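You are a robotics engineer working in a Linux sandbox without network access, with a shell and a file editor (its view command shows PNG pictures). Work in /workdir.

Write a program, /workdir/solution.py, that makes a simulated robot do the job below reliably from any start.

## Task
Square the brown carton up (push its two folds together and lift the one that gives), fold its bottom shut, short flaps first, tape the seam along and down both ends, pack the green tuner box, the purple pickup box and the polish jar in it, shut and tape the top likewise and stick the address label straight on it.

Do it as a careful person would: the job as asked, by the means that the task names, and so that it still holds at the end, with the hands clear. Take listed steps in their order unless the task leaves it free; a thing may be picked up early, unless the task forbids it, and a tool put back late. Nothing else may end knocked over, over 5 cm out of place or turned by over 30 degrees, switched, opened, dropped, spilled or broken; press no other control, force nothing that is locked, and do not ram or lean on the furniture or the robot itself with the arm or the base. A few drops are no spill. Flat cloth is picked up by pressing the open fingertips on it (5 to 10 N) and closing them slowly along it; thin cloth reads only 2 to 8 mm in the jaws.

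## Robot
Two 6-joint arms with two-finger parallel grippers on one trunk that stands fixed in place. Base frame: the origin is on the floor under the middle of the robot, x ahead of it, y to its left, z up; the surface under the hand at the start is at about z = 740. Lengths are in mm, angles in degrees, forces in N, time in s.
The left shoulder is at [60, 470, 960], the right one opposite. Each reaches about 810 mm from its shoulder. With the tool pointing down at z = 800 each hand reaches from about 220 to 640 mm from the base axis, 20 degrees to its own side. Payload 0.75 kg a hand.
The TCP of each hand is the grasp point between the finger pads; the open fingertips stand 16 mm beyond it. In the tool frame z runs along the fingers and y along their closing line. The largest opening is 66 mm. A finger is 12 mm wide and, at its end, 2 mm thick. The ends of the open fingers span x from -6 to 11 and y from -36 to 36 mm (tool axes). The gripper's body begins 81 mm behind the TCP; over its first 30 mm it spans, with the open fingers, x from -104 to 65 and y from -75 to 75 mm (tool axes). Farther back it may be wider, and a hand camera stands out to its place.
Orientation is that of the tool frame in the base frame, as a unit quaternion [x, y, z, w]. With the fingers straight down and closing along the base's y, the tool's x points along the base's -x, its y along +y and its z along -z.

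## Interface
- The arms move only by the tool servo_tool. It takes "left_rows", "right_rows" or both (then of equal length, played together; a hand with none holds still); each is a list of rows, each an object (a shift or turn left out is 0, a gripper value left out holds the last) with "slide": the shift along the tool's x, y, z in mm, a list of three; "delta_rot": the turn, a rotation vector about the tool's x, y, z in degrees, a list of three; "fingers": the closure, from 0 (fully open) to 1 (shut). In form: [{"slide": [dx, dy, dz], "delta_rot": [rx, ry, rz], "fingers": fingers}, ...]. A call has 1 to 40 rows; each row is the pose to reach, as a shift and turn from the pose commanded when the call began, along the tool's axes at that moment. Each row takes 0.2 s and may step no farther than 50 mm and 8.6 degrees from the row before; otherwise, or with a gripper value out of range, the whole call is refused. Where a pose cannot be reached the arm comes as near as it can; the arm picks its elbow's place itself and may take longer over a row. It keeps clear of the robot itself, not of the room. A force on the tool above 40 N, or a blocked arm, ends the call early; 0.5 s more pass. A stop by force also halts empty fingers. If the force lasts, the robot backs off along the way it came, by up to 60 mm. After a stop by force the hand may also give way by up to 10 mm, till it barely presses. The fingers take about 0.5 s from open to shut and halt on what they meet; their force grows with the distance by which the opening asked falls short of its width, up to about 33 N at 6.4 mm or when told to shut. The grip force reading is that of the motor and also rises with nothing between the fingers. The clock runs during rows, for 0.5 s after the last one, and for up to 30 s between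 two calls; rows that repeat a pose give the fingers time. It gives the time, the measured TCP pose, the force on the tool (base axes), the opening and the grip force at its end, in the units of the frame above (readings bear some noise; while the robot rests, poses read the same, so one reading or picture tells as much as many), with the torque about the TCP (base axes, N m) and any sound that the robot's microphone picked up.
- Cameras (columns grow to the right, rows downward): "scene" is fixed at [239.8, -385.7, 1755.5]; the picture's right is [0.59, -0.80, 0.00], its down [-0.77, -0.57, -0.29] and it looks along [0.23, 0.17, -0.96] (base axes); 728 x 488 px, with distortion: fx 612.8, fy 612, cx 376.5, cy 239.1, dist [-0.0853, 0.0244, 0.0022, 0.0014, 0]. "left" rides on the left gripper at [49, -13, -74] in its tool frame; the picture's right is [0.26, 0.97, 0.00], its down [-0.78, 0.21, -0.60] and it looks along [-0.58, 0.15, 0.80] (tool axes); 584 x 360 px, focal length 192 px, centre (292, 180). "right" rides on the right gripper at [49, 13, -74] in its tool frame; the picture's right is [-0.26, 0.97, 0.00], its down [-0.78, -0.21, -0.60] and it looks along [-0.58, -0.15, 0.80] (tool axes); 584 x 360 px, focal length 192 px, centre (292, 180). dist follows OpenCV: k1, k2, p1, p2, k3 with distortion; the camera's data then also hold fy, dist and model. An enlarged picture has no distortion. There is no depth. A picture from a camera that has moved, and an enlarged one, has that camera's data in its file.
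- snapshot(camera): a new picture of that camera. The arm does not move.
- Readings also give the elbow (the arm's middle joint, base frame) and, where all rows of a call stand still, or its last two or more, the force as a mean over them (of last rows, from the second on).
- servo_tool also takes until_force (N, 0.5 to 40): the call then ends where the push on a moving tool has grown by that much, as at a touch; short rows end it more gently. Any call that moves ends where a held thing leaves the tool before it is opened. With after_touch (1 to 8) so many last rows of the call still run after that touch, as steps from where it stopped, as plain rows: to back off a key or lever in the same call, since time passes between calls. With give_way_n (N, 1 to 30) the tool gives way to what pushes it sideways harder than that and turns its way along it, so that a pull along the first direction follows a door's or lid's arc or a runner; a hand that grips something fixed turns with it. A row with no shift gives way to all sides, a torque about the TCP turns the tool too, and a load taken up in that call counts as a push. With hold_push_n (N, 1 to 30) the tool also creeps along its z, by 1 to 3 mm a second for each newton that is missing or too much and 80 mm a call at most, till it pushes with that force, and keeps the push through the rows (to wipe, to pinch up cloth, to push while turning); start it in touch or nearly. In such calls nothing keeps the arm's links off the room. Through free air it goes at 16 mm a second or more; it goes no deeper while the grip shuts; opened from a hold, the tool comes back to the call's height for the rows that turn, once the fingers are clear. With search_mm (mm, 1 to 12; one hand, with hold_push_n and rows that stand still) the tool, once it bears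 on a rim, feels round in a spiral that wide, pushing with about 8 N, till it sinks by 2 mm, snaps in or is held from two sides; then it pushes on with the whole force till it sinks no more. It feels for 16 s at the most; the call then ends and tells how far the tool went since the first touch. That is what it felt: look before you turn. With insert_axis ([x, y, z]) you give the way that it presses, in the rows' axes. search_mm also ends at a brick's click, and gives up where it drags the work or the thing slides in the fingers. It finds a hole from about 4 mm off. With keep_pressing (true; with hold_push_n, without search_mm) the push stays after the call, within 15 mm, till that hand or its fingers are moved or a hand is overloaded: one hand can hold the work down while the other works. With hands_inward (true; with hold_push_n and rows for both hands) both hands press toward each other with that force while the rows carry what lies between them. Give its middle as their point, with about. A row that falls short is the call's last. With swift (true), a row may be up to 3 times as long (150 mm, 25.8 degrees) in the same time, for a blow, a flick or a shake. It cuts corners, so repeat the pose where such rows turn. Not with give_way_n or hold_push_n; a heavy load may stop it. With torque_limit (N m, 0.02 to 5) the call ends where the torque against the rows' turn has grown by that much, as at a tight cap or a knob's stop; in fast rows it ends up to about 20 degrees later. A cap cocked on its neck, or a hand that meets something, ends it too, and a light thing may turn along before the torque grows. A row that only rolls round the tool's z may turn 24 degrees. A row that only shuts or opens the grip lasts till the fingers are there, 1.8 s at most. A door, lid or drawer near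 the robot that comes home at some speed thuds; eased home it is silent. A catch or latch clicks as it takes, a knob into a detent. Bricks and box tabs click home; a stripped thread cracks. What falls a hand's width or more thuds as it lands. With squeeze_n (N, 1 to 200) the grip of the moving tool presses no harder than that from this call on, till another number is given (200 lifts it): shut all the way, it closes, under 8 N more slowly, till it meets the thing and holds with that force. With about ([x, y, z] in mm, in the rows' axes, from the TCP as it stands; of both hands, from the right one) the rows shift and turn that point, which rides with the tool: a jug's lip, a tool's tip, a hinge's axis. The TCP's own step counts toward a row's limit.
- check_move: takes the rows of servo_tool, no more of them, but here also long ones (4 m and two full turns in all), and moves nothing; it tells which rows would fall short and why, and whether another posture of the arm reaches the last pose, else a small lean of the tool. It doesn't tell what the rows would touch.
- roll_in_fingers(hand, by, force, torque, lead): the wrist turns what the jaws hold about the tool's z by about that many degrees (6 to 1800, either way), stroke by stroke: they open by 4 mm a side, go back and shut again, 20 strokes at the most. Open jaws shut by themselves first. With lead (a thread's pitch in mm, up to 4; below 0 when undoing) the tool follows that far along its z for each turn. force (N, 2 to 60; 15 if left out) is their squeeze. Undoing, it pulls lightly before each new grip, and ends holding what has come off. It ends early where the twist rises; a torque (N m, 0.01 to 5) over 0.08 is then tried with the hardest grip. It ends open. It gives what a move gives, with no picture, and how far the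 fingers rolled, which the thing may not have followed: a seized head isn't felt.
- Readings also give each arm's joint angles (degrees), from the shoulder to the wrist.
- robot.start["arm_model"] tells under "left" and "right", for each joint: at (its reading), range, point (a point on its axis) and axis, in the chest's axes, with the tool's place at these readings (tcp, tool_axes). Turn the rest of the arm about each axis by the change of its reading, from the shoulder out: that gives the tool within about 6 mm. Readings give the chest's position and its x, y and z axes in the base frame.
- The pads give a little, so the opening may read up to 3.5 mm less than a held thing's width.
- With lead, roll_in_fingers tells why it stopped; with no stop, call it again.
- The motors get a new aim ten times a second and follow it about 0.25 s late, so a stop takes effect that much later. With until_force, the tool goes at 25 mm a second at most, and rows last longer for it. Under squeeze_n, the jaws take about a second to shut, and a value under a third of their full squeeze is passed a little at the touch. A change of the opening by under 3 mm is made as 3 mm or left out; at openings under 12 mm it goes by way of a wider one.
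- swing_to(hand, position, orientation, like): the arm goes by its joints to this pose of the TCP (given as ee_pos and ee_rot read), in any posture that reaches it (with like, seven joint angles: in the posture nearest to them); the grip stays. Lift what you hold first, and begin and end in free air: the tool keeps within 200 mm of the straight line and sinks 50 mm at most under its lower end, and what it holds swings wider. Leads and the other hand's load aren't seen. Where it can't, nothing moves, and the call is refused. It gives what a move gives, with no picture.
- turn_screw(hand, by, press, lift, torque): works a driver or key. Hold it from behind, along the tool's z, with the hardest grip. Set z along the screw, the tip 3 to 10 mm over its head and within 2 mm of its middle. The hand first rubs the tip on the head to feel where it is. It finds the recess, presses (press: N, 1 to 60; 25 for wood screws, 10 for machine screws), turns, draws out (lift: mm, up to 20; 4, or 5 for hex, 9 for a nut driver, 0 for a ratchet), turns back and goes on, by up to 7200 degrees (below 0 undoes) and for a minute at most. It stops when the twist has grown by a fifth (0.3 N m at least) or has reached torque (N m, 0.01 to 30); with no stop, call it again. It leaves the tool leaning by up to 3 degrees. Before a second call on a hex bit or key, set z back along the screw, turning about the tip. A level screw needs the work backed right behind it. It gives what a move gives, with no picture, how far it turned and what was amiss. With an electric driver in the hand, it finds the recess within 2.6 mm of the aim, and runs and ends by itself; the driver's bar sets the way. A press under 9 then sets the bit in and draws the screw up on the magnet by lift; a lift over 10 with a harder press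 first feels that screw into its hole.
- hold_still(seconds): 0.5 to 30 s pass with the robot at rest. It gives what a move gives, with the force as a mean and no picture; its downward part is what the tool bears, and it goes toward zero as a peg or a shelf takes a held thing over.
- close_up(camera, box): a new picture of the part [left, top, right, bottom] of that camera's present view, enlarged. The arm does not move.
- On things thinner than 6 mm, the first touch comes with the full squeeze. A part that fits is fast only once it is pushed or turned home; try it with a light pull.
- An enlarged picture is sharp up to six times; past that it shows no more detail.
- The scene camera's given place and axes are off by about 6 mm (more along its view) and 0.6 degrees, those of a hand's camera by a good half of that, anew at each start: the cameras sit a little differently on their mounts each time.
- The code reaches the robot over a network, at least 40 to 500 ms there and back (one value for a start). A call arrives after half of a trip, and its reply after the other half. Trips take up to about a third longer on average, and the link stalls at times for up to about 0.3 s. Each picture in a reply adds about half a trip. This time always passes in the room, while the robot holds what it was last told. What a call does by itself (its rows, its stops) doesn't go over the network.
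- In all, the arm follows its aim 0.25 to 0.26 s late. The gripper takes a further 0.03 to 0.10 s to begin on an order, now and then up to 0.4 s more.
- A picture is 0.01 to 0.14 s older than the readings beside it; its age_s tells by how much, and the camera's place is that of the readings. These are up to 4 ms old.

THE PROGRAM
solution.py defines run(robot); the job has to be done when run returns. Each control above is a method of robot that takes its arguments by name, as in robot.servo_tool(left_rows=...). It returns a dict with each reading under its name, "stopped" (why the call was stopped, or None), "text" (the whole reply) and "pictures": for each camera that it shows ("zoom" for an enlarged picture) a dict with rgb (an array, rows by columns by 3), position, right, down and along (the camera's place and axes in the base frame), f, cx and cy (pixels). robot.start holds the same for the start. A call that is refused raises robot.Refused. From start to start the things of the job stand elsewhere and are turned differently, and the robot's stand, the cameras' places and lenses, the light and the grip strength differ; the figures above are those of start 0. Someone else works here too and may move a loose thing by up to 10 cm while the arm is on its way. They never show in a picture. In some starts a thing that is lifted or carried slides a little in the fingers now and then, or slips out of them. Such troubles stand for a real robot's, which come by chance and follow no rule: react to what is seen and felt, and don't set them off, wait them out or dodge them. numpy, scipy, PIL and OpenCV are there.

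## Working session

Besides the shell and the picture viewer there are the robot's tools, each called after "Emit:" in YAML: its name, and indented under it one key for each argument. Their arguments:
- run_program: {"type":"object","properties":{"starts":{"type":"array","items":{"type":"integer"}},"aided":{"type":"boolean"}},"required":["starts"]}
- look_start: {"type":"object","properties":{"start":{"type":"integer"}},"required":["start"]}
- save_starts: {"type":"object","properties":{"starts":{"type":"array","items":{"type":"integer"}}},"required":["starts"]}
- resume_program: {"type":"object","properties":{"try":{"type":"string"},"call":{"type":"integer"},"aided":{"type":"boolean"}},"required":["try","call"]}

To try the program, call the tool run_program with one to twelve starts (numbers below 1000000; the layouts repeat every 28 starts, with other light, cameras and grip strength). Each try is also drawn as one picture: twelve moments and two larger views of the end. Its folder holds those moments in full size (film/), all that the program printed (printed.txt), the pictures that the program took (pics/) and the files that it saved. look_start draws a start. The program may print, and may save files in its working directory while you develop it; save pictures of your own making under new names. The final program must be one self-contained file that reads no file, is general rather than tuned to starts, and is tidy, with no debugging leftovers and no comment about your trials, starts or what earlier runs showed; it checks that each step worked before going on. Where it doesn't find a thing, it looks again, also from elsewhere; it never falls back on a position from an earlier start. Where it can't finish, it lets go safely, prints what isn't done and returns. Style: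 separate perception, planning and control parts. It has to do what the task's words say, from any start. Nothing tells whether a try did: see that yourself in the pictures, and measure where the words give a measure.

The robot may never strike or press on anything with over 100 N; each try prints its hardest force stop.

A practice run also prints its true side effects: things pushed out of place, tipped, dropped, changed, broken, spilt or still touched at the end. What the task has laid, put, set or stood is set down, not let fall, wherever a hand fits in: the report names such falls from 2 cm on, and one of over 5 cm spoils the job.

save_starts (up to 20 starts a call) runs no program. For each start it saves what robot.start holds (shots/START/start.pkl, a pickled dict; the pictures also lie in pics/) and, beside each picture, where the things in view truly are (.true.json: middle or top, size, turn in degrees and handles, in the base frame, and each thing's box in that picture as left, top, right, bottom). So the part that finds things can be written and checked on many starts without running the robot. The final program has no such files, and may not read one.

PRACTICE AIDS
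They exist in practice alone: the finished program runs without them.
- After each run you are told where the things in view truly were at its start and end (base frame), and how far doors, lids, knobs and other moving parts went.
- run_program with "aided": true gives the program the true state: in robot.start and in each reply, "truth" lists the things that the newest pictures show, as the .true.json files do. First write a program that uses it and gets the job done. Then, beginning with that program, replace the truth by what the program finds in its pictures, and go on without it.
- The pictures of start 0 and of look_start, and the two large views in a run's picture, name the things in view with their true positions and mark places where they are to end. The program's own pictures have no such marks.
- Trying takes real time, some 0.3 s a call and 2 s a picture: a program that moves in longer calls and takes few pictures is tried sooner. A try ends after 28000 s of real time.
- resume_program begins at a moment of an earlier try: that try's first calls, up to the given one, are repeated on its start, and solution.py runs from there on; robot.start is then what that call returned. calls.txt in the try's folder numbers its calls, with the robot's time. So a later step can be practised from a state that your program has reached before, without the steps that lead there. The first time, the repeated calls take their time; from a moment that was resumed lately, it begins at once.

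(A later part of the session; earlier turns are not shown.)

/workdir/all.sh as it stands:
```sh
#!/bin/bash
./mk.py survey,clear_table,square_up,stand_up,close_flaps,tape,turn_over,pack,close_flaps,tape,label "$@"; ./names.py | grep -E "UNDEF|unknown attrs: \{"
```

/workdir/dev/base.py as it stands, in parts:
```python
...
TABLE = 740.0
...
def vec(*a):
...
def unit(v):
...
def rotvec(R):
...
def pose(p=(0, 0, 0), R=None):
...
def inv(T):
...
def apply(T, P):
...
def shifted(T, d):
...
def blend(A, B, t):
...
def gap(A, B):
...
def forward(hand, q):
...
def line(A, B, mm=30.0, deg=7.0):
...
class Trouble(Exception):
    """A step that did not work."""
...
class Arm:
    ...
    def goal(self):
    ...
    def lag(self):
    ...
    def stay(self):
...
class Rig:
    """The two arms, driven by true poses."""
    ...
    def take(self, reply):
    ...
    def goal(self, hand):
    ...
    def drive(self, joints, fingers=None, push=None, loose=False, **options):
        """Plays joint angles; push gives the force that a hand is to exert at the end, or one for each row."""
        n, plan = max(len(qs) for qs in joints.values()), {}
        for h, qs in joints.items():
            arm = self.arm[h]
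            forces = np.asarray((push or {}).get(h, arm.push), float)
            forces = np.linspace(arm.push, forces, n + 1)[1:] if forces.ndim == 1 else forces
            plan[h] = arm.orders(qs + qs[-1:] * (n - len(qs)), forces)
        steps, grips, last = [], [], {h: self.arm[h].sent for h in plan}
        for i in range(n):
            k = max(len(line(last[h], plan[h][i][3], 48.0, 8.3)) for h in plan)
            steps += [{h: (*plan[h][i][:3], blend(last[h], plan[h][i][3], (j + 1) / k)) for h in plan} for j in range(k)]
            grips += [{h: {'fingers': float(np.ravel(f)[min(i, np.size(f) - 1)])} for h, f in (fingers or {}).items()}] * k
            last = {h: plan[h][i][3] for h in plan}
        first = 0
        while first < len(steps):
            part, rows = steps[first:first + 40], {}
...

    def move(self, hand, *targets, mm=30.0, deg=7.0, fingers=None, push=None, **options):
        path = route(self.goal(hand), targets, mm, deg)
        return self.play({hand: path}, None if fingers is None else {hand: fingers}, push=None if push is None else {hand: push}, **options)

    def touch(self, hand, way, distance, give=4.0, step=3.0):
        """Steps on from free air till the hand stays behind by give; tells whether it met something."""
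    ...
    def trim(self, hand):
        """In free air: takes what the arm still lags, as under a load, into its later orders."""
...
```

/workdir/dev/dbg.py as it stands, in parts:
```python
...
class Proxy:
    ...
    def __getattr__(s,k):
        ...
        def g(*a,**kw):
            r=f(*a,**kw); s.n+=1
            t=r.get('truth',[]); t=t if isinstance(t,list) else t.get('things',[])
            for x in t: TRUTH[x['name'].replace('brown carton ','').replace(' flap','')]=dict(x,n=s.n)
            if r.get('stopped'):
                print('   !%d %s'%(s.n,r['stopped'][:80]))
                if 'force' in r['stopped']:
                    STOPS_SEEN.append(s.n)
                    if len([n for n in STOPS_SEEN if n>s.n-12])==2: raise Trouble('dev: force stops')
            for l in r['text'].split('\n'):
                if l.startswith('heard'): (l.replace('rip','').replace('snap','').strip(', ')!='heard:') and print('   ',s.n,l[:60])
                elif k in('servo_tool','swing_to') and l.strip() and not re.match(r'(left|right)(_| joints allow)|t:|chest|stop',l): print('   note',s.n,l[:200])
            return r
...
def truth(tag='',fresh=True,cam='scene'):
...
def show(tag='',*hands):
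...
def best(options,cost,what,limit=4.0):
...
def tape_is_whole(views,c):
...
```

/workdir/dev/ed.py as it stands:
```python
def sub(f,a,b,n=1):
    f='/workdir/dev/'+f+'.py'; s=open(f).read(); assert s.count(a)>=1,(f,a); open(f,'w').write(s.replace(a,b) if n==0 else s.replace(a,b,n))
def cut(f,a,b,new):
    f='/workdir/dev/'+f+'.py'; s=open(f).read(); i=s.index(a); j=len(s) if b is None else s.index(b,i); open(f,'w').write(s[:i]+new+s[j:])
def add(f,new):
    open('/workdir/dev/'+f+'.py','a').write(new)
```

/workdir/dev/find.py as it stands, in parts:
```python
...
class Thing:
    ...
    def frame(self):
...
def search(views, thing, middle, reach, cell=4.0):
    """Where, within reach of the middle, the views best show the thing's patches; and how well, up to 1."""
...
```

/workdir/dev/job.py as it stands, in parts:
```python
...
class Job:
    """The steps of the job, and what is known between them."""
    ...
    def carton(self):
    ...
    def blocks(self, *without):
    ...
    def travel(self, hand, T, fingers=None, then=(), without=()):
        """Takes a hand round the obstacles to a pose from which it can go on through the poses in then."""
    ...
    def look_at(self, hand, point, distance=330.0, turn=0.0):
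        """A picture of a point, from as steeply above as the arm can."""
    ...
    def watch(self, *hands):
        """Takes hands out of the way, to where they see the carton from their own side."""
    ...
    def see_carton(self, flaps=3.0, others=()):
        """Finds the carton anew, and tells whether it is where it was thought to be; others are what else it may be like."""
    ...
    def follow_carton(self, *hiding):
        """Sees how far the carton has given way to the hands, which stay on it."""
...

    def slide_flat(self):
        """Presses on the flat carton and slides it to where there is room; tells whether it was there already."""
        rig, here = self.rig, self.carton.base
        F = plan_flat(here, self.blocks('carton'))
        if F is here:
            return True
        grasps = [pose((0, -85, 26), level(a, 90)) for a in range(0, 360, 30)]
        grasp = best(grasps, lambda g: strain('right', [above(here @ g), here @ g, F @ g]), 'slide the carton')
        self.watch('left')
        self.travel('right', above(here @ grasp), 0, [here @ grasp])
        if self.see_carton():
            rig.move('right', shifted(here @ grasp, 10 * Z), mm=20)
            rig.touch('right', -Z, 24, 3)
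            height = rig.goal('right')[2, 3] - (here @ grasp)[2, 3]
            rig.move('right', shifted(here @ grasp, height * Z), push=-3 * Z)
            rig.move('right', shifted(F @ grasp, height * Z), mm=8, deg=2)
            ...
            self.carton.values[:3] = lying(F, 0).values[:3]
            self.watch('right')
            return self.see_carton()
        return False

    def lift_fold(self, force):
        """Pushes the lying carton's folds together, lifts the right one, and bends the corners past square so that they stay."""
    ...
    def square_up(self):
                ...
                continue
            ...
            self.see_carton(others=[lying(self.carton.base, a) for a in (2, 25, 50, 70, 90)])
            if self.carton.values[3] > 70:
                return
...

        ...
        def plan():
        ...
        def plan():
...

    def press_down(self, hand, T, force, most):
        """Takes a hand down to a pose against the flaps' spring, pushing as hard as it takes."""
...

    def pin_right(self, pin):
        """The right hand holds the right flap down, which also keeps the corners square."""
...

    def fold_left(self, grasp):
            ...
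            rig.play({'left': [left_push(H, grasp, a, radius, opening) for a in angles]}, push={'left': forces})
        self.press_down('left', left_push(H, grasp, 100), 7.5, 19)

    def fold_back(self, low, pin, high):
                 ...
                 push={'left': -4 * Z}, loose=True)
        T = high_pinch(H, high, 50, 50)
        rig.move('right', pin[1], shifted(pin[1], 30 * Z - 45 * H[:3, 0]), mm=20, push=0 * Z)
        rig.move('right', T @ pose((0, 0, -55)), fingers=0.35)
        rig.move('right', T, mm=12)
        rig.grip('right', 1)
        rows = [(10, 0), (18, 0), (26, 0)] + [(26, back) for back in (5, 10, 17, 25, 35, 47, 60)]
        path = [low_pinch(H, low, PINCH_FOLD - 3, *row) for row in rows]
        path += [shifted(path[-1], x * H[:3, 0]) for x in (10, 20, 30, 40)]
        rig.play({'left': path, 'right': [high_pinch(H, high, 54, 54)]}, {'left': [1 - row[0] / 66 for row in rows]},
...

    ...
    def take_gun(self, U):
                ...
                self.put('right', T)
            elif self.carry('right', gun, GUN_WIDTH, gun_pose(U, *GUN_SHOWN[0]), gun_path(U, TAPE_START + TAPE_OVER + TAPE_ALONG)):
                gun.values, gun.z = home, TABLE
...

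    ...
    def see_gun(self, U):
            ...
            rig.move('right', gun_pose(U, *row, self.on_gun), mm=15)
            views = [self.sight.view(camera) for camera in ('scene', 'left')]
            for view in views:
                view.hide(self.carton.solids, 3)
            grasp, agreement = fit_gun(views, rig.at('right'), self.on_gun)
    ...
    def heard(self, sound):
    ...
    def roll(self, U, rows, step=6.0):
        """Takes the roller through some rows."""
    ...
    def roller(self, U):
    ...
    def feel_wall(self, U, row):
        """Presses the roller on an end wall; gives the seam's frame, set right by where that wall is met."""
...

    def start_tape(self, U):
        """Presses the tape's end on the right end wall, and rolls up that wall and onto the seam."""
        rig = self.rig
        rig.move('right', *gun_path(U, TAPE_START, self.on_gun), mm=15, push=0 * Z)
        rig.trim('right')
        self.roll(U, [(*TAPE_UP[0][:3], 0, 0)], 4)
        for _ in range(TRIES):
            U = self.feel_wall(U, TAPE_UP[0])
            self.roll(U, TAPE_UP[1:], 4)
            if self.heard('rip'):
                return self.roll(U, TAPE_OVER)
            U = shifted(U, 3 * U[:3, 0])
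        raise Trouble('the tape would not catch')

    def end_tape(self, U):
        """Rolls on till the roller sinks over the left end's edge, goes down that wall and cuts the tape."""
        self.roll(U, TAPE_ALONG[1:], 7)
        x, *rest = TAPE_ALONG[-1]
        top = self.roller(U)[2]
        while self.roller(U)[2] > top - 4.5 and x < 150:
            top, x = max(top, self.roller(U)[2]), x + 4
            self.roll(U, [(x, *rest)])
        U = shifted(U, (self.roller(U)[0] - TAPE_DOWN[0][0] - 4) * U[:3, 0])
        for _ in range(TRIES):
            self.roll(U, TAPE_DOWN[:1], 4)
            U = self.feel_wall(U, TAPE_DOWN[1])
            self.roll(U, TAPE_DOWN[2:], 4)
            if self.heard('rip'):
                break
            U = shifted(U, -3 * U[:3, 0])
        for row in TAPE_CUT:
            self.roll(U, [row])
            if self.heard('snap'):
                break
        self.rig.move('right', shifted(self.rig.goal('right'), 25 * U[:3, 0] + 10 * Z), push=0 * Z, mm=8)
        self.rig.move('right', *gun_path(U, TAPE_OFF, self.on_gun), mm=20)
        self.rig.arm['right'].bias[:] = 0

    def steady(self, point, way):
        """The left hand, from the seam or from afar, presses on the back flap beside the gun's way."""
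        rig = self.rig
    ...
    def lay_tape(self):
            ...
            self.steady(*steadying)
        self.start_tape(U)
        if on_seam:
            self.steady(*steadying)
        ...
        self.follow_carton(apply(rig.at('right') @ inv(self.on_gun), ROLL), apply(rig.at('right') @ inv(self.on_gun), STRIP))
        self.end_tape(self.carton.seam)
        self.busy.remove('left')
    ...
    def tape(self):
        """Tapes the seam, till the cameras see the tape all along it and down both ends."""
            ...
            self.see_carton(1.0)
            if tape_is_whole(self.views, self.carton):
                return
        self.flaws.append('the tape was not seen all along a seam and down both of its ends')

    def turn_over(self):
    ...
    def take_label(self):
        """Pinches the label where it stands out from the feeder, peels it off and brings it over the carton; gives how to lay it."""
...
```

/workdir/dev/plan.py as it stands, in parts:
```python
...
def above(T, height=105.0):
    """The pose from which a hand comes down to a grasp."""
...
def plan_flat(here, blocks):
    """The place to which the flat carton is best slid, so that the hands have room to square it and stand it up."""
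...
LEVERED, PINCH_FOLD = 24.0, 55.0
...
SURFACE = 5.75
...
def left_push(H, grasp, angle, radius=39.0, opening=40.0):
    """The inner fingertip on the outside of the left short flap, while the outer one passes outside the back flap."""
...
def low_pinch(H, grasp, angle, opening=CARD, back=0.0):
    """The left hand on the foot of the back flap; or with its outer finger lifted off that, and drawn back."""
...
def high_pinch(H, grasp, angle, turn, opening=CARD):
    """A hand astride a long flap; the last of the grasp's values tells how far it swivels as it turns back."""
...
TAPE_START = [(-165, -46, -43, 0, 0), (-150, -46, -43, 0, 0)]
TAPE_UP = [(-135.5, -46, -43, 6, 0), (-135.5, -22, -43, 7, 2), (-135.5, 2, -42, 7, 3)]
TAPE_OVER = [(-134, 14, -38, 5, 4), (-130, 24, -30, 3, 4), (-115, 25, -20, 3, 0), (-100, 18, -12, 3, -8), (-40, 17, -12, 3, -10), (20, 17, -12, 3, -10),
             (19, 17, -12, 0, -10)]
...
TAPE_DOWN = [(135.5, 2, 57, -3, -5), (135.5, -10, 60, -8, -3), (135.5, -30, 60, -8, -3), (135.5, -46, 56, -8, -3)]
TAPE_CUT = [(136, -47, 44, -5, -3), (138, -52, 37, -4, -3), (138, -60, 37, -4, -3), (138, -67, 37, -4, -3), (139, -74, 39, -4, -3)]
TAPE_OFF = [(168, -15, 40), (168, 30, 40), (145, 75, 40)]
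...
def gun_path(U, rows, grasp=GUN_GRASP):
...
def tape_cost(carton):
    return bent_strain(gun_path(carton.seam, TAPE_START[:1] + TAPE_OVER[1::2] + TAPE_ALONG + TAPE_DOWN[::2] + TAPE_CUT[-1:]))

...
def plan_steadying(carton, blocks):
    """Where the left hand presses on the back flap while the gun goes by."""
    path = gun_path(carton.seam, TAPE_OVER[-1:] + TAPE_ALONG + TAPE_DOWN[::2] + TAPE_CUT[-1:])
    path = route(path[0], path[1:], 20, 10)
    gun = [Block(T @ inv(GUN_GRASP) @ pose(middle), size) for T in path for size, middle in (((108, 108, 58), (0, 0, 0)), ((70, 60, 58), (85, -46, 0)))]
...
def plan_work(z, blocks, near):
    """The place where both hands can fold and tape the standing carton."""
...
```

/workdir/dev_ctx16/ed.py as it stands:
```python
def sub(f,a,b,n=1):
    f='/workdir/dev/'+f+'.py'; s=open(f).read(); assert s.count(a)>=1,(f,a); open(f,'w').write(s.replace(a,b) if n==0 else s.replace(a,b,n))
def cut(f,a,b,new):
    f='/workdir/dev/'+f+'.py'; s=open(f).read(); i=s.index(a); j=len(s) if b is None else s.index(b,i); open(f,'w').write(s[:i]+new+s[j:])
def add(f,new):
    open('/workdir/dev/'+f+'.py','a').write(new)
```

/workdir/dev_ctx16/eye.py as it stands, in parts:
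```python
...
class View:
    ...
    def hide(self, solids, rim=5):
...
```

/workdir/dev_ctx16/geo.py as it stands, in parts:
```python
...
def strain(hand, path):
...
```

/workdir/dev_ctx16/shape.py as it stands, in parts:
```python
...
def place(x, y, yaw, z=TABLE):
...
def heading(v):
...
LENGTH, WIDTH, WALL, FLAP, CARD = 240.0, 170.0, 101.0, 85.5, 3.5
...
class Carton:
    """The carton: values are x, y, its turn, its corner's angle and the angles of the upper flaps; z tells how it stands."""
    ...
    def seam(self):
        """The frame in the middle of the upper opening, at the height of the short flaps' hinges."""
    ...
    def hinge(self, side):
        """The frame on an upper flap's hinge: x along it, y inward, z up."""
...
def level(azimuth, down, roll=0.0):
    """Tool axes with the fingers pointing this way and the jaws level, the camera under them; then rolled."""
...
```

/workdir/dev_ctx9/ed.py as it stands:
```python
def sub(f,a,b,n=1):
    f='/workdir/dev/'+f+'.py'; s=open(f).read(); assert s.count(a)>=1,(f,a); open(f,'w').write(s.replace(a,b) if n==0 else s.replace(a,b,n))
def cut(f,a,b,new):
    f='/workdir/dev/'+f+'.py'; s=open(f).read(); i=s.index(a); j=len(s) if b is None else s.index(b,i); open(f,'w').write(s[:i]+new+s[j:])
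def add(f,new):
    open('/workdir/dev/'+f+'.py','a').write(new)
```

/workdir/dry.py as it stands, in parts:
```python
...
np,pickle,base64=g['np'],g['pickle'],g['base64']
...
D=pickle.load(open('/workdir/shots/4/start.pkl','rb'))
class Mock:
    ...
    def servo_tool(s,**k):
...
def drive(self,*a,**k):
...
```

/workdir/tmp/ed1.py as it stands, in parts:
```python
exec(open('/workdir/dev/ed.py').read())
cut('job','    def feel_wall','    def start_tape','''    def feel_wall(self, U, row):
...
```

```bash
cd /workdir; tail -8 runs/086_start44/log.txt | cut -c1-200; cat dev/t9.py; sed -n '/^def peeling_path/,/^def label_place/p' dev/plan.py; cat dev/geo.py
```

```text
plan reach the tape gun 5 0.5
[put] #617 t=1093 | R 433,-534,856 lag 1,-5,2 F -2,0,-9 w 53
   see #623 0.91 469,-254,39,93,90,92,90,92 err 9,1,0,4
  TAPE True R 44,29,25,25,28,26,29,24,-99 L 80,79,77,78,75,78,73,54,48 T min 56
     ~ tape done #628 t=1109 cpu 4: C 531,-202,792 y-51.0 t90; wall 88; Blrfb -,89,-,90; Tlrfb 89,89,90,89
FAILED label #631 Trouble('no way to take the label') best:1065 < best:2557 < plan_label:1599 < take_label:2353 < label:2383
     ~ end C 531,-202,792 y-51.0 t90; wall 88; Blrfb -,89,-,90; Tlrfb 89,89,90,89
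[end] #632 t=1116 | L 535,151,960 lag 0,-2,-2 F -15,11,-6 w 0 | R 433,-528,1088 lag 1,-1,1 F 12,-6,4 w 53
import os,sys; os.chdir('/workdir/tmp')
exec(open('/workdir/solution.py').read())
from builtins import print
np.set_printoptions(precision=0,suppress=True)
LAY=pickle.load(open('layouts.pkl','rb'))
def blocks_of(L):
    T=things_of_the_job(); out=[]
    for k in ('tape gun','label feeder','leaflet'): T[k].values=np.array(LAY[L][k],float); out+=T[k].blocks
    return out
def tr(f,*a):
    try: return f(*a)
    except Trouble as e: return 'NO '+str(e)
def kept(path):
    out=[]
    with open(path,'rb') as f:
        try:
            while True:
                ws,extra=pickle.load(f); vs=[]
                for w in ws:
                    v=object.__new__(View); v.__dict__.update(w); v.optics=Optics(); v.optics.__dict__.update(w['optics']); v.scores={}
                    l=np.log(cv2.GaussianBlur(v.rgb.astype(np.float32),(0,0),0.7)+6); v.tones=np.dstack([l[...,0]-l[...,1],l[...,2]-l[...,1],l[...,1]]); vs.append(v)
                out.append((vs,*extra))
        except EOFError: return out
def draw(v,sets,P=None,half=90,k=4):
    im=cv2.resize(v.rgb[...,::-1],None,fx=k,fy=k,interpolation=cv2.INTER_CUBIC); im=np.ascontiguousarray((255*(im/255.)**0.75).astype(np.uint8))
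    for solids,c in sets:
        for s in solids:
            px=(v.project(s)+.5)*k-.5; cv2.polylines(im,[np.round(px[hull(px)]).astype(np.int32)],True,c,1)
    if P is None: return im
    u=(v.project(P)*k).astype(int); h=half*k; im=cv2.copyMakeBorder(im,h,h,h,h,0); u=np.clip(u,0,(im.shape[1]-2*h,im.shape[0]-2*h)); return im[u[1]:u[1]+2*h,u[0]:u[0]+2*h]
def why(hand,path,flip=0):
    path=path[:1]+route(path[0],path[1:],40,10)
    first=postures(hand,path[0]); qs=follow(hand,path,first[flip]) if first else None
    if qs is None: return 'far'
    P=np.vstack([apply(T,hand_points()) for T in path])
    v={'J%d:'%(i+1):np.minimum(qs[:,i]-LOW[i],HIGH[i]-qs[:,i]).min() for i in range(6)}
    v.update(elb=qs[:,2].min()-18,fold=160-qs[:,2].max(),w=np.abs(qs[:,4]).min()-4,pl=PLATFORM.distance(P).min()-8,po=POST.distance(P).min(),st=60-np.abs(np.diff(qs,axis=0)).max())
    k=min(v,key=v.get); return '%s%d'%(k,v[k])+('/%d'%qs[:,2].min() if qs[:,2].min()<62 else '')
exec(sys.argv[1])
def peeling_path(F, pinch, slope):
    return [label_pose(F, pinch, slope, *step) for step in ((40, 70), (35, 6), (0, 0), (4, 10), (14, 26), (35, 70))]


def laying_path(F, pinch, slope):
    """The label's far edge touches down first; then the fingertips come down round it, and slide out."""
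    far = ((cuboid(LABEL) - (-14, pinch[0], 0)) @ direction(pinch[1])).max()
    drop, short = far * np.sin(np.radians(slope)), far * (1 - np.cos(np.radians(slope)))
    return [label_pose(F, pinch, slope, *step)
            for step in ((0, 90), (-short, drop + 12), (-short, drop), (-short / 4, drop / 2), (0, 4), (30, 9), (45, 60))]


def label_place(carton, shift):
def clearance(path, blocks, opening=66.0):
    points = hand_points(opening)
    points = np.vstack([apply(T, points) for T in path])
    return min([999.0] + [float(b.distance(points).min()) for b in blocks])


def ease(hand, path, flip=0):
    """How far, in degrees, an arm stays from its limits, its own body and a straight wrist along a path; below 0: out of reach."""
    first = postures(hand, path[0])
    qs = follow(hand, path, first[flip]) if first else None
    if qs is None or min(margin(q) for q in qs) < 0.5:
        return -99.0
    points = np.vstack([apply(T, hand_points()) for T in path])
    own = np.hypot(points[:, 0] - 60, points[:, 1] - 470 * SIDE[hand]).min() - 95
    step = np.abs(np.diff(qs, axis=0)).max() if len(qs) > 1 else 0
    return min(min(margin(q) for q in qs), (qs[:, 2].min() - 18), 160 - qs[:, 2].max(), np.abs(qs[:, 4]).min() - 4,
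               PLATFORM.distance(points).min() - 8, POST.distance(points).min(), own, 60 - step)


def way_round(hand, qa, qb, blocks, held=None, attempt=0):
    """Joint angles that take an arm from qa to qb clear of the obstacles."""
    room = 25.0 + 15 * attempt
    points = hand_points() if held is None else np.vstack([hand_points(), held])
    blocks = blocks + [TOP, PLATFORM, POST, column(hand)]

    def free(q):
        _, fore, _, tool = links(hand, q)
        P = np.vstack([apply(tool, points), apply(fore, FOREARM)])
        return np.array([b.distance(P).min() for b in blocks]), tool[:3, 3]

    (ca, pa), (cb, pb) = free(qa), free(qb)

    def steps(a, b):
        n = int(np.ceil(np.max(np.abs(b - a) / (3, 3, 4, 6, 6, 6)))) + 1
        return np.linspace(a, b, n + 1)[1:]

    def passable(a, b):
        qs = steps(a, b)
        for q in qs[np.argsort(np.arange(len(qs)) % 4, kind='stable')]:
            c, p = free(q)
            need = np.minimum(room, np.minimum(ca + 0.15 * np.linalg.norm(p - pa), cb + 0.15 * np.linalg.norm(p - pb)) - 3)
            if (c < need).any():
                return False
        return True

    def length(qs):
        return np.linalg.norm(np.diff(qs, axis=0) * (1, 1, 1, 0.6, 0.6, 0.4), axis=1).sum()

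    if passable(qa, qb):
        return list(steps(qa, qb))
    rng = np.random.default_rng(attempt)
    low, high = vec(-25, -45, 20, -150, 8, -172), vec(100, 68, 150, 150, 118, 172)
    for spread in (0.5, 1.0, 1.6):
        near = [[q] + [v for v in (np.clip(q + spread * rng.normal((0, -14, 0, 0, -8, 0), (16, 14, 14, 14, 22, 14)), low, high)
                                   for _ in range(30)) if passable(q, v)] for q in (qa, qb)]
        for way in sorted(([qa, a, b, qb] for a in near[0] for b in near[1]), key=length)[:150]:
            if passable(way[1], way[2]):
                return [q for a, b in zip(way, way[1:]) if a is not b for q in steps(a, b)]
    raise Trouble('the %s arm finds no way round' % hand)


def looking(hand, target, azimuth, down, distance, roll=0.0):
    """The pose in which a hand's camera sees a target beyond the fingertips, along the given direction."""
    R = level(azimuth, down, roll) @ ry(9)
    return pose(np.asarray(target, float) - distance * direction(azimuth, down) - R @ vec(49, -13 * SIDE[hand], -74), R)


def bearing(hand, point):
    return heading(np.asarray(point)[:2] - (60, 470 * SIDE[hand]))


def shortfall(value, enough, least):
    """0 where a margin is enough, 1 where it is the least that will do, and steeply more below that."""
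    return (max(enough - value, 0) / (enough - least)) ** 2


def strain(hand, path):
    return shortfall(ease(hand, path), 20, 3)


def best(options, cost, what, limit=4.0):
    """The option of the least cost, which has to be under the limit."""
    value, option = min(((cost(o), o) for o in options), key=lambda pair: pair[0], default=(np.inf, None))
    if value > limit:
        raise Trouble('no way to %s' % what)
    return option
```

```bash
cd /workdir; python3 dev/t9.py "
T=things_of_the_job(); f=T['label feeder']; L=44%28
f.values=np.array(LAY[L]['label feeder'],float); bl=[b for k in ('tape gun','leaflet') for b in (setattr(T[k],'values',np.array(LAY[L][k],float)) or T[k].blocks)]
for v in ((469,-254,39),(450,-235,37),(431,-213,33),(440,-225,30),(455,-215,30),(420,-240,35)):
    c=Carton((*v,90,90,90,90,90),Carton.TOP_UP); print(v,tr(plan_label,f,c,bl))
c=Carton((469,-254,39,90,90,90,90,90),Carton.TOP_UP)
for sh in (0,14,30,45):
  print(sh,[[why('left',laying_path(label_place(c,sh),(*p,-90),s)) for s in (18,34)] for p in PINCHES])
print([why('left',peeling_path(f.frame@ON_FEEDER,(*p,-90),18)) for p in PINCHES])
" 2>&1 | grep -v "^plan"; sed -n '/^def plan_work/,/^def /p' dev/plan.py | head -40
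```

```text
(469, -254, 39) NO no way to take the label
(450, -235, 37) ((0, 0, 90), 12, 26, 14)
(431, -213, 33) ((0, -20, -90), 12, 26, 14)
(440, -225, 30) ((0, 0, -90), 12, 34, 14)
(455, -215, 30) ((0, 0, -90), 12, 34, 14)
(420, -240, 35) ((0, 0, -90), 12, 34, 14)
0 [['far', 'far'], ['far', 'far'], ['far', 'far'], ['far', 'far'], ['far', 'far'], ['far', 'far']]
14 [['far', 'far'], ['st-61/31', 'far'], ['J2:-7/20', 'far'], ['far', 'far'], ['far', 'far'], ['far', 'far']]
30 [['far', 'far'], ['st-101/44', 'far'], ['J2:1/39', 'far'], ['far', 'far'], ['far', 'far'], ['far', 'far']]
45 [['st-295/36', 'far'], ['st-97/53', 'J2:4/31'], ['J2:6/49', 'J2:0/18'], ['J2:-3/27', 'far'], ['far', 'far'], ['far', 'far']]
['J2:7/60', 'J2:18', 'J2:25', 'J4:15', 'J4:7', 'J2:26']
def plan_work(z, blocks, near):
    """The place where both hands can fold and tape the standing carton."""
    def cost(spot):
        carton = standing(spot, z)
        total = shortfall(room_for(carton, blocks), 40, 12) + shortfall(spot[0], 410, 380) + np.hypot(*np.subtract(spot[:2], near)) / 600
        for part in (lambda: min(back_flap_cost(carton, grasp, blocks) for grasp in BACK_GRASPS), lambda: pressing_cost(carton), lambda: tape_cost(carton),
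                     lambda: min(front_flap_cost(carton, grasp, blocks) for grasp in FRONT_GRASPS),
                     lambda: min(holding_cost(carton, grasp, blocks) for grasp in BACK_HOLDS)):
            total += part() if total < 8 else 4
        return total

    spot = best([(x, y, turn) for x in (380, 400, 420, 440) for y in range(-220, -90, 20) for turn in (30, 37, 44, 51, 58)], cost, 'find room to work', 12)
    return spot


BALANCE = pose((0, 0, 24))


def carrying(M, hand, slope, roll):
```

```bash
cd /workdir; cp -r dev dev_ctx17a; python3 - <<'E'
exec(open('/workdir/dev/ed.py').read())
cut('base',"        steps, grips, last = [], [], {h: self.arm[h].sent for h in plan}","    def move(self, hand",'''        grips = [{h: {'fingers': float(np.ravel(f)[min(i, np.size(f) - 1)])} for h, f in (fingers or {}).items()} for i in range(n)]
        first = 0
        while first < n:
            steps, last, rows = [], {h: self.arm[h].sent for h in plan}, {}
            for i in range(first, min(first + 40, n)):
                k = max(len(line(last[h], plan[h][i][3], 48.0, 8.3)) for h in plan)
                steps += [(i, j + 1 == k, {h: blend(last[h], plan[h][i][3], (j + 1) / k) for h in plan}) for j in range(k)]
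                last = steps[-1][2]
            for h in plan:
                moves = [(i, inv(self.arm[h].sent) @ sent[h]) for i, _, sent in steps[:40]]
                rows[h + '_rows'] = [{'slide': D[:3, 3].tolist(), 'delta_rot': rotvec(D[:3, :3]).tolist(), **grips[i].get(h, {})} for i, D in moves]
            reply = self.take(self.robot.servo_tool(**rows, **options))
            stop = reply['stopped'] or ''
            row = re.search(r'row (\\d+)', stop)
            i, reached, sent = steps[min(int(row.group(1)) if row else 40, 40, len(steps)) - 1]
            first = i + reached
            for h in plan:
                self.arm[h].want, self.arm[h].drag, self.arm[h].push, self.arm[h].sent = *plan[h][i][:3], sent[h]
            if stop:
                self.recover(stop, plan)
                if not (loose and 'left the tool' in stop):
                    break
        self.reply = reply
        return reply

    def recover(self, stop, moving):
        """After a stop both arms are told to stay where they are: one that was not at fault takes up its push again."""
        for h, arm in self.arm.items():
            if h in stop or h in moving and len(moving) == 1:
                arm.stay()
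            elif 'out of reach' not in stop:
                arm.sent = forward(h, arm.read)
        for h, arm in self.arm.items():
            if h not in moving and arm.push.any() and 'out of reach' not in stop:
                self.drive({h: [arm.want]})

''')
sub('dbg',"r['stopped'][:80]","r['stopped'][:230]")
sub('job',"if self.carton.values[3] > 70:","if self.carton.values[3] > 62:")
cut('job',"    def slide_flat(self):","    def lift_fold",'''    def slide(self, F, point):
        """Presses on a point of the carton and slides it to a place; tells whether it is seen there."""
        rig, here = self.rig, self.carton.base
        grasps = [pose(np.add(point, 16 * Z), level(a, 90)) for a in range(0, 360, 30)]
        grasp = best(grasps, lambda g: strain('right', [above(here @ g), here @ g, F @ g]), 'slide the carton')
        self.watch('left')
        self.travel('right', above(here @ grasp), 0, [here @ grasp])
        if self.see_carton():
            rig.move('right', shifted(here @ grasp, 10 * Z), mm=20)
            rig.touch('right', -Z, 24, 3)
            height = rig.goal('right')[2, 3] - (here @ grasp)[2, 3]
            press = -(3 if self.carton.z == Carton.LYING else 8) * Z
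            rig.move('right', shifted(here @ grasp, height * Z), push=press)
            rig.move('right', shifted(F @ grasp, height * Z), mm=8, deg=2)
            rig.move('right', shifted(F @ grasp, height * Z), push=press + 2.5 * unit((F - here)[:3, 3] + 1e-6))
            rig.move('right', shifted(F @ grasp, 20 * Z), above(F @ grasp), push=0 * Z)
            self.carton.values[:3] = (*F[:2, 3], heading(F[:, 0]))
            self.watch('right')
            return self.see_carton()
        return False

    def slide_flat(self):
        """Takes the flat carton to where there is room to open it; tells whether it is there."""
        here = self.carton.base
        F = plan_flat(here, self.blocks('carton'))
        return F is here or self.slide(F, (0, -WIDTH / 2, 10))

    def slide_back(self):
        """Takes the shut carton back to where both hands can work on it, if it has strayed."""
        for _ in range(3):
            F = place(*plan_work(self.carton.z, self.blocks('carton'), self.carton.values[:2]))
            shift, turn = gap(self.carton.base, F)
            if shift < 28 and turn < 12:
                return
            self.slide(F, (0, 0, self.carton.seam[2, 3] + SURFACE - TABLE))

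''')
cut('job',"    def press_down(self, hand","    def pin_right",'''    def press_down(self, hand, T, force, most, aside=0 * Z):
        """Takes a hand down to a pose against the flaps' spring, pushing as hard as it takes, and then also aside."""
        rig, arm, more = self.rig, self.rig.arm[hand], 0.0
        rig.move(hand, T, mm=7, push=-force * Z, loose=True)
        while arm.lag[2] < -3.5 and force + more < most:
            more = min(more + 1 - arm.lag[2] / 5, most - force)
            rig.move(hand, T, push=more * aside - (force + more) * Z, loose=True)

''')
sub('job',"""        self.press_down('left', left_push(H, grasp, 100), 7.5, 19)
""","""        self.press_down('left', left_push(H, grasp, 100), 7.5, 21, self.carton.frame[:3, :3] @ vec(-0.5, -0.4, 0))
        if rig.arm['left'].push[2] < -11:
            rig.move('left', left_push(H, grasp, 100), push=-9 * Z)
""")
sub('job',"""        T = high_pinch(H, high, 50, 50)
        rig.move('right', pin[1], shifted(pin[1], 30 * Z - 45 * H[:3, 0]), mm=20, push=0 * Z)
        rig.move('right', T @ pose((0, 0, -55)), fingers=0.35)
        rig.move('right', T, mm=12)
""","""        rig.move('right', pin[1], shifted(pin[1], 30 * Z - 45 * H[:3, 0]), mm=20, push=0 * Z)
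        rig.move('right', high_pinch(H, high, 50, 50) @ pose((0, 0, -55)), fingers=0.35)
        self.carton.values[4:] = 92, 0, 92, 50
        self.follow_carton()
        held, H = H, self.carton.hinge('back')
        rig.move('right', high_pinch(H, high, 50, 50) @ pose((0, 0, -45)), high_pinch(H, high, 50, 50), mm=12)
""")
sub('job',"path = [low_pinch(H, low, PINCH_FOLD - 3, *row) for row in rows]","path = [low_pinch(held, low, PINCH_FOLD - 3, *row) for row in rows]")
sub('job',"""            views = [self.sight.view(camera) for camera in ('scene', 'left')]
            for view in views:
                view.hide(self.carton.solids, 3)""","""            views = [self.sight.view('left') if 'left' in self.busy else self.look_at('left', apply(U, (row[0], 0, row[1] + 50)), 420),
                     self.sight.view('scene')]
            for view in views:
                view.hide(self.carton.solids, 3)""")
cut('job',"    def start_tape(self, U):","        for row in TAPE_CUT:",'''    def start_tape(self, U):
        """Presses the tape's end on the right end wall, and rolls up that wall."""
        rig = self.rig
        rig.move('right', *gun_path(U, TAPE_START, self.on_gun), mm=15, push=0 * Z)
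        rig.trim('right')
        for _ in range(3):
            self.roll(U, [(*TAPE_UP[0][:3], 0, 0)], 4)
            U = self.feel_wall(U, TAPE_UP[0])
            self.roll(U, TAPE_UP[1:], 4)
            if self.heard('rip'):
                return U
            self.roll(U, TAPE_AGAIN)
            U = shifted(U, 4 * U[:3, 0])
        raise Trouble('the tape would not catch')

    def climb_on(self, U):
        """Takes the roller over the right end's edge, against the tape's pull, and on to the seam's middle."""
        for lift in (0, 7, 14):
            self.roll(shifted(U, lift * Z), TAPE_OVER[:-1])
            self.roll(U, TAPE_OVER[-1:])
            x, _, z = self.roller(U)
            if x > TAPE_OVER[-1][0] - 10 and z > 3:
                return self.roll(U, TAPE_MIDDLE)
        raise Trouble('the tape gun does not get onto the seam')

    def climb_off(self, U):
        """Rolls on till the roller has sunk over the left end's edge; gives the seam's frame, set right by that edge."""
        self.roll(U, TAPE_ALONG[1:], 7)
        x, *rest = TAPE_ALONG[-1]
        top = self.roller(U)[2]
        while self.roller(U)[2] > top - 4.5 and x < 150:
            top, x = max(top, self.roller(U)[2]), x + 4
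            self.roll(U, [(x, *rest)])
        U = shifted(U, (self.roller(U)[0] - TAPE_DOWN[0][0]) * U[:3, 0])
        for _ in range(4):
            self.roll(U, TAPE_DOWN[:1], 4)
            if self.roller(U)[2] < TAPE_DOWN[0][1] + 3:
                break
            U = shifted(U, 4 * U[:3, 0])
        return U

    def end_tape(self, U):
        """Rolls down the left end wall and cuts the tape."""
        for attempt in range(3):
            if attempt:
                U = shifted(U, -4 * U[:3, 0])
                self.roll(U, TAPE_DOWN[1:2], 4)
            U = self.feel_wall(U, TAPE_DOWN[1])
            self.roll(U, TAPE_DOWN[2:], 4)
            if self.heard('rip'):
                break
''')
sub('job',"""        self.start_tape(U)
        if on_seam:""","""        self.climb_on(self.start_tape(U))
        if on_seam:""")
sub('job',"self.end_tape(self.carton.seam)","self.end_tape(self.climb_off(self.carton.seam))")
sub('job',"""            if tape_is_whole(self.views, self.carton):
                return
""","""            if tape_is_whole(self.views, self.carton):
                return
            self.slide_back()
""")
sub('job',"""        self.watch('right')
        pinch, slope, shift = self.take_label()""","""        self.slide_back()
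        self.watch('right')
        pinch, slope, shift = self.take_label()""")
cut('plan',"TAPE_OVER = ","TAPE_CUT = ",'''TAPE_AGAIN = [(-148, 2, -43, 0, 0), (-148, -46, -43, 0, 0)]
TAPE_OVER = [(-134, 14, -38, 5, 4), (-130, 24, -30, 3, 4), (-115, 25, -20, 4, 1), (-100, 22, -14, 5, -2), (-82, 17, -12, 4, -8)]
TAPE_MIDDLE = [(-40, 17, -12, 3, -10), (20, 17, -12, 3, -10), (19, 17, -12, 0, -10)]
TAPE_ALONG = [(45, 17, -4, 3, -10), (75, 16, 18, 3, -10), (100, 14, 42, 2, -9), (112, 13, 50, 1, -9)]
TAPE_DOWN = [(139.5, -7, 57, 0, -2), (135.5, -13, 60, -8, -3), (135.5, -30, 60, -8, -3), (135.5, -46, 56, -8, -3)]
''')
sub('plan',"TAPE_START[:1] + TAPE_OVER[1::2] + TAPE_ALONG","TAPE_START[:1] + TAPE_OVER[1::2] + TAPE_MIDDLE[1:2] + TAPE_ALONG")
sub('plan',"TAPE_OVER[-1:] + TAPE_ALONG + TAPE_DOWN[::2] + TAPE_CUT[-1:])\n    path","TAPE_MIDDLE[-1:] + TAPE_ALONG + TAPE_DOWN[::2] + TAPE_CUT[-1:])\n    path")
sub('job',"TAPE_START + TAPE_OVER + TAPE_ALONG)","TAPE_START + TAPE_OVER + TAPE_MIDDLE + TAPE_ALONG)")
E
cat > dev/x.py <<'E'
_fb=Job.fold_back
def fb(self,*a):
    p=Rig.play
    def play(g,paths,*b,**k):
        r=p(g,paths,*b,**k); show('play',*paths); truth(); return r
    Rig.play=play
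    try: _fb(self,*a)
    finally: Rig.play=p
Job.fold_back=fb
E
grep -n "TAPE_DOWN\|TAPE_OVER" dev/*.py | cut -c1-170; ./all.sh; ./dry.py 5 2>&1 | tail -3; ./mk.py close_flaps,tape x @86_10:stand_up
```

```text
dev/job.py:547:            elif self.carry('right', gun, GUN_WIDTH, gun_pose(U, *GUN_SHOWN[0]), gun_path(U, TAPE_START + TAPE_OVER + TAPE_MIDDLE + TAPE_ALONG)):
dev/job.py:618:            self.roll(shifted(U, lift * Z), TAPE_OVER[:-1])
dev/job.py:619:            self.roll(U, TAPE_OVER[-1:])
dev/job.py:621:            if x > TAPE_OVER[-1][0] - 10 and z > 3:
dev/job.py:633:        U = shifted(U, (self.roller(U)[0] - TAPE_DOWN[0][0]) * U[:3, 0])
dev/job.py:635:            self.roll(U, TAPE_DOWN[:1], 4)
dev/job.py:636:            if self.roller(U)[2] < TAPE_DOWN[0][1] + 3:
dev/job.py:646:                self.roll(U, TAPE_DOWN[1:2], 4)
dev/job.py:647:            U = self.feel_wall(U, TAPE_DOWN[1])
dev/job.py:648:            self.roll(U, TAPE_DOWN[2:], 4)
dev/plan.py:315:TAPE_OVER = [(-134, 14, -38, 5, 4), (-130, 24, -30, 3, 4), (-115, 25, -20, 4, 1), (-100, 22, -14, 5, -2), (-82, 17, -12, 4, -8)]
dev/plan.py:318:TAPE_DOWN = [(139.5, -7, 57, 0, -2), (135.5, -13, 60, -8, -3), (135.5, -30, 60, -8, -3), (135.5, -46, 56, -8, -3)]
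dev/plan.py:356:    return bent_strain(gun_path(carton.seam, TAPE_START[:1] + TAPE_OVER[1::2] + TAPE_MIDDLE[1:2] + TAPE_ALONG + TAPE_DOWN[::2] + TAPE_CUT[-1:]))
dev/plan.py:365:    path = gun_path(carton.seam, TAPE_MIDDLE[-1:] + TAPE_ALONG + TAPE_DOWN[::2] + TAPE_CUT[-1:])
dry ok 5 t=930 cpu 41
resume /workdir/runs/086_start10 state n 147 first call 1 2.7 s servo_tool
```

```bash
cd /workdir; python3 - <<'E'
exec(open('/workdir/dev/ed.py').read())
sub('base',"if h in stop or h in moving and len(moving) == 1:","if h + ' hand' in stop or list(moving) == [h]:")
E
./mk.py close_flaps,tape x @86_10:stand_up
```

```text
resume /workdir/runs/086_start10 state n 147 first call 1 2.7 s servo_tool
```

Emit:
resume_program:
  try: "086_start10"
  call: 147
  aided: true

```text
start 10: the program ran to its end; ended at 532 s after 152 calls; force stops 0; side effects: pc pickup is still touched; pc tuners is still touched; pc polish is still touched; picture: runs/090_start10/film.png
truly, at the start (base frame, mm): brown carton middle [427.0, -159.0, 742.0], turned -72.0 degrees; green tuner box middle [531.0, 81.0, 757.0], turned -4.0 degrees; brown carton inside top [385.0, -173.0, 828.0], turned -72.0 degrees; purple pickup box middle [401.0, 140.0, 759.0], turned 166.0 degrees; polish jar middle [440.0, 247.0, 761.0], turned 124.0 degrees; address label middle [507.0, 205.0, 815.0], turned -96.0 degrees; brown carton left bottom flap middle [331.0, -154.0, 749.0], turned to 0.0 degrees (shut 90.0, open 0.0); brown carton left wall middle [416.0, -126.0, 749.0], turned to 2.0 degrees (shut 90.0, open 0.0); brown carton front bottom flap middle [338.0, -189.0, 742.0], turned to 0.0 degrees (shut 90.0, open 0.0); brown carton left top flap middle [502.0, -98.0, 749.0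], turned to 0.0 degrees (shut 90.0, open 0.0); brown carton front top flap middle [517.0, -130.0, 742.0], turned to 0.0 degrees (shut 90.0, open 0.0); brown carton back wall middle [481.0, -320.0, 752.0], turned to 178.0 degrees (shut 90.0, open 0.0); brown carton back bottom flap middle [392.0, -350.0, 752.0], turned to 0.0 degrees (shut 90.0, open 0.0); brown carton right bottom flap middle [407.0, -382.0, 745.0], turned to -0.0 degrees (shut 90.0, open 0.0); brown carton right wall middle [492.0, -354.0, 745.0], turned to 2.0 degrees (shut 90.0, open 0.0); brown carton back top flap middle [570.0, -291.0, 752.0], turned to 0.0 degrees (shut 90.0, open 0.0)
truly, at the end (base frame, mm): brown carton middle [293.0, -227.0, 876.0], turned -60.0 degrees; green tuner box middle [9.0, 80.0, 850.0], turned 178.0 degrees; brown carton inside top [368.0, -183.0, 921.0], turned -60.0 degrees; purple pickup box middle [9.0, -84.0, 852.0], turned 0.0 degrees; polish jar middle [9.0, -2.0, 854.0], turned 124.0 degrees; address label middle [507.0, 205.0, 815.0], turned -96.0 degrees; brown carton right bottom flap middle [410.0, -253.0, 923.0], turned to 90.0 degrees (shut 90.0, open 0.0); brown carton right wall middle [430.0, -291.0, 876.0], turned to 88.2 degrees (shut 90.0, open 0.0); brown carton left bottom flap middle [329.0, -118.0, 923.0], turned to 90.0 degrees (shut 90.0, open 0.0); brown carton front bottom flap middle [330.0, -205.0, 927.0], turned to 90.2 degrees (shut 90.0, open 0.0); brown carton left wall middle [309.0, -80.0, 876.0], turned to 88.2 degrees (shut 90.0, open 0.0); brown carton back bottom flap middle [409.0, -166.0, 927.0], turned to 90.3 degrees (shut 90.0, open 0.0); red tape gun middle [537.0, -492.0, 769.0], turned 3.0 degrees; brown carton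 right top flap middle [430.0, -291.0, 787.0], turned to 0.0 degrees (shut 90.0, open 0.0); brown carton back wall middle [446.0, -145.0, 876.0], turned to 91.8 degrees (shut 90.0, open 0.0); brown carton left top flap middle [309.0, -80.0, 787.0], turned to 0.5 degrees (shut 90.0, open 0.0)
truly, parts that move: brown carton left bottom flap turns from 90 (shut) to 0 (open) degrees: 0 at the start, -0.9 to 128.8 on the way, 90 at the end; brown carton left wall turns from 90 (shut) to 0 (open) degrees: 2 at the start, 2 to 93.7 on the way, 88.2 at the end; brown carton front bottom flap turns from 90 (shut) to 0 (open) degrees: 0 at the start, -2 to 90.3 on the way, 90.2 at the end; brown carton left top flap turns from 90 (shut) to 0 (open) degrees: 0 at the start, 0 to 0.6 on the way, 0.5 at the end; brown carton front top flap turns from 90 (shut) to 0 (open) degrees: 0 at the start, -1.8 to 1.5 on the way, -0.8 at the end; brown carton back wall turns from 90 (shut) to 0 (open) degrees: 178 at the start, 86.3 to 178 on the way, 91.8 at the end; brown carton back bottom flap turns from 90 (shut) to 0 (open) degrees: 0 at the start, -1.2 to 90.3 on the way, 90.3 at the end; brown carton right bottom flap turns from 90 (shut) to 0 (open) degrees: -0 at the start, -0.6 to 113.6 on the way, 90 at the end
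```

```bash
cd /workdir; sed -n '/press l/,$p' runs/090_start10/log.txt | cut -c1-150 | sed 's/phi //; s/gun #//; s/; Tlrfb.*//'
```

```text
   press l -3,-4,1 15
[fold_left] #189 t=369 | L 429,-78,915 lag -2,-5,11 F 4,-4,9 w 40
     ~  C 322,-239,879 y-61.0 t90; wall 87; Blrfb 128,49,-1,0
   follow #196 0.58 398,-193,31,87,100,-1,50,0 err 14,-7,5,0
   press r 2,0,-2 9
   follow #202 0.92 383,-179,28,89,100,-1,100,0 err -3,1,1,1
[pin_right] #202 t=380 | R 404,-284,921 lag 2,0,-2 F 1,2,14 w 0
     ~  C 305,-218,876 y-63.0 t90; wall 87; Blrfb 117,110,-1,0
[play] #204 t=383 | L 413,-66,922 lag -1,-7,8 F 2,2,6 w 23
     ~  C 302,-221,876 y-61.0 t90; wall 87; Blrfb 115,112,-1,10
[play] #206 t=386 | L 411,-71,931 lag 2,-2,3 F 1,-1,8 w 3
     ~  C 303,-222,876 y-61.0 t90; wall 87; Blrfb 97,113,-1,51
[play] #208 t=388 | R 404,-311,991 lag 2,0,4 F -9,1,-3 w 0
     ~  C 302,-222,877 y-61.0 t90; wall 87; Blrfb 91,89,-1,51
[play] #210 t=390 | R 468,-293,982 lag 1,0,-2 F -12,2,1 w 43
     ~  C 302,-222,877 y-61.0 t90; wall 87; Blrfb 89,88,-1,52
   follow #214 0.89 377,-181,29,88,92,0,92,50 err -4,1,0,1
[play] #215 t=393 | R 453,-242,969 lag 2,1,-2 F 6,-2,2 w 43
     ~  C 302,-222,877 y-61.0 t90; wall 87; Blrfb 89,88,-1,52
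[play] #218 t=398 | L 346,-14,960 lag 0,-1,0 F 5,-11,-4 w 26 | R 451,-241,965 lag 2,-1,-1 F 0,1,5 w 2
     ~  C 300,-227,877 y-60.0 t90; wall 89; Blrfb 87,88,-1,52
[play] #220 t=402 | R 421,-256,937 lag 1,1,-2 F -8,-1,15 w 48
     ~  C 298,-227,876 y-60.0 t90; wall 88; Blrfb 90,90,-1,90
[play] #222 t=403 | R 421,-256,937 lag 1,1,-2 F -9,-1,15 w 48
     ~  C 298,-227,876 y-60.0 t90; wall 88; Blrfb 90,90,-1,90
   press r 1,1,-2 13
[play] #224 t=405 | R 440,-247,931 lag 3,0,-2 F 12,1,10 w 0
     ~  C 292,-227,876 y-61.0 t90; wall 88; Blrfb 90,90,-1,90
[play] #226 t=406 | R 440,-247,931 lag 3,0,-2 F 9,1,9 w 0
     ~  C 292,-227,876 y-61.0 t90; wall 88; Blrfb 90,90,-1,90
   press r 3,0,-2 13
[play] #228 t=408 | L 345,-14,1018 lag 0,-1,2 F 1,0,-7 w 26
     ~  C 292,-227,876 y-61.0 t90; wall 88; Blrfb 90,90,-1,90
[fold_back] #229 t=408 | L 345,-14,1018 lag 0,-1,2 F 1,0,-7 w 26 | R 440,-247,931 lag 3,0,-2 F 8,1,9 w 0
     ~  C 292,-227,876 y-61.0 t90; wall 88; Blrfb 90,90,-1,90
   see #234 0.77 367,-186,29,90,90,-1,90,89 err -4,0,0,1
   press l 5,-2,1 19
[fold_front] #238 t=421 | L 316,-109,934 lag 5,-2,1 F 0,-4,24 w 46
     ~  C 292,-226,876 y-60.0 t90; wall 88; Blrfb 90,90,90,90
     ~ close_flaps done #241 t=423 cpu 9: C 292,-226,876 y-60.0 t90; wall 88; Blrfb 90,90,90,90
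   see #245 0.90 367,-184,29,89,90,91,90,91 err -3,-1,-1,0
plan steady the carton (30 140 30 0) 0.4
plan reach the tape gun -10 1.2
[take_gun] #252 t=451 | R 530,-446,1034 lag 0,1,0 F 0,1,0 w 22
     ~  C 292,-225,876 y-60.0 t89; wall 88; Blrfb 90,90,90,90
   gunfit -2,1,5 0,-3,-1 0.89
  258 U0 -136,1,-46 -43 lag 0,-1,-1 w 22
  259 U0 -128,1,-45 -44 lag -6,1,1 w 22
  260 U7 -134,2,-45 -43 lag -2,-1,-1 w 22
  261 U7 -130,-1,6 -42 lag -5,0,-2 w 22 rip rip
  262 U7 -85,0,21 -16 lag -8,1,4 w 22 rip
  263 U7 -72,2,16 -13 lag -6,-2,3 w 22 rip
  264 U7 22,5,13 -12 lag -2,-5,4 w 22 rip rip rip
[steady] #268 t=477 | L 408,-129,936 lag 3,-1,1 F 13,-12,21 w 0
     ~  C 293,-226,876 y-60.0 t90; wall 88; Blrfb 90,90,90,90
  270 U0 52,6,12 -5 lag -3,-4,6 w 22 rip
   follow #273 0.90 368,-185,30,90,90,91,90,91 err -3,-1,0,2
  274 U0 118,2,9 48 lag -1,-3,0 w 22 rip rip
  275 U0 121,2,10 49 lag -2,-3,1 w 22
  276 U0 132,5,2 47 lag -5,-4,6 w 22
  277 U-8 144,0,-7 55 lag 0,-2,-4 w 22
  278 U-8 136,1,-13 58 lag 4,0,-4 w 22 rip
  279 U-8 132,1,-49 56 lag 5,1,2 w 22 rip rip
  280 U-8 133,2,-51 44 lag 3,0,4 w 22 snap
plan reach the tape gun 10 1.1
[put] #289 t=517 | R 501,-514,856 lag 1,3,3 F 2,0,-4 w 53
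   see #294 0.95 368,-185,30,89,90,91,90,91 err -3,0,0,1
  TAPE True R 51,47,48,52,48,50,46,1,0 L 68,66,68,67,67,67,65,2,-2 T min 57
     ~ tape done #299 t=530 cpu 2: C 293,-227,876 y-60.0 t90; wall 88; Blrfb 90,90,90,90
```

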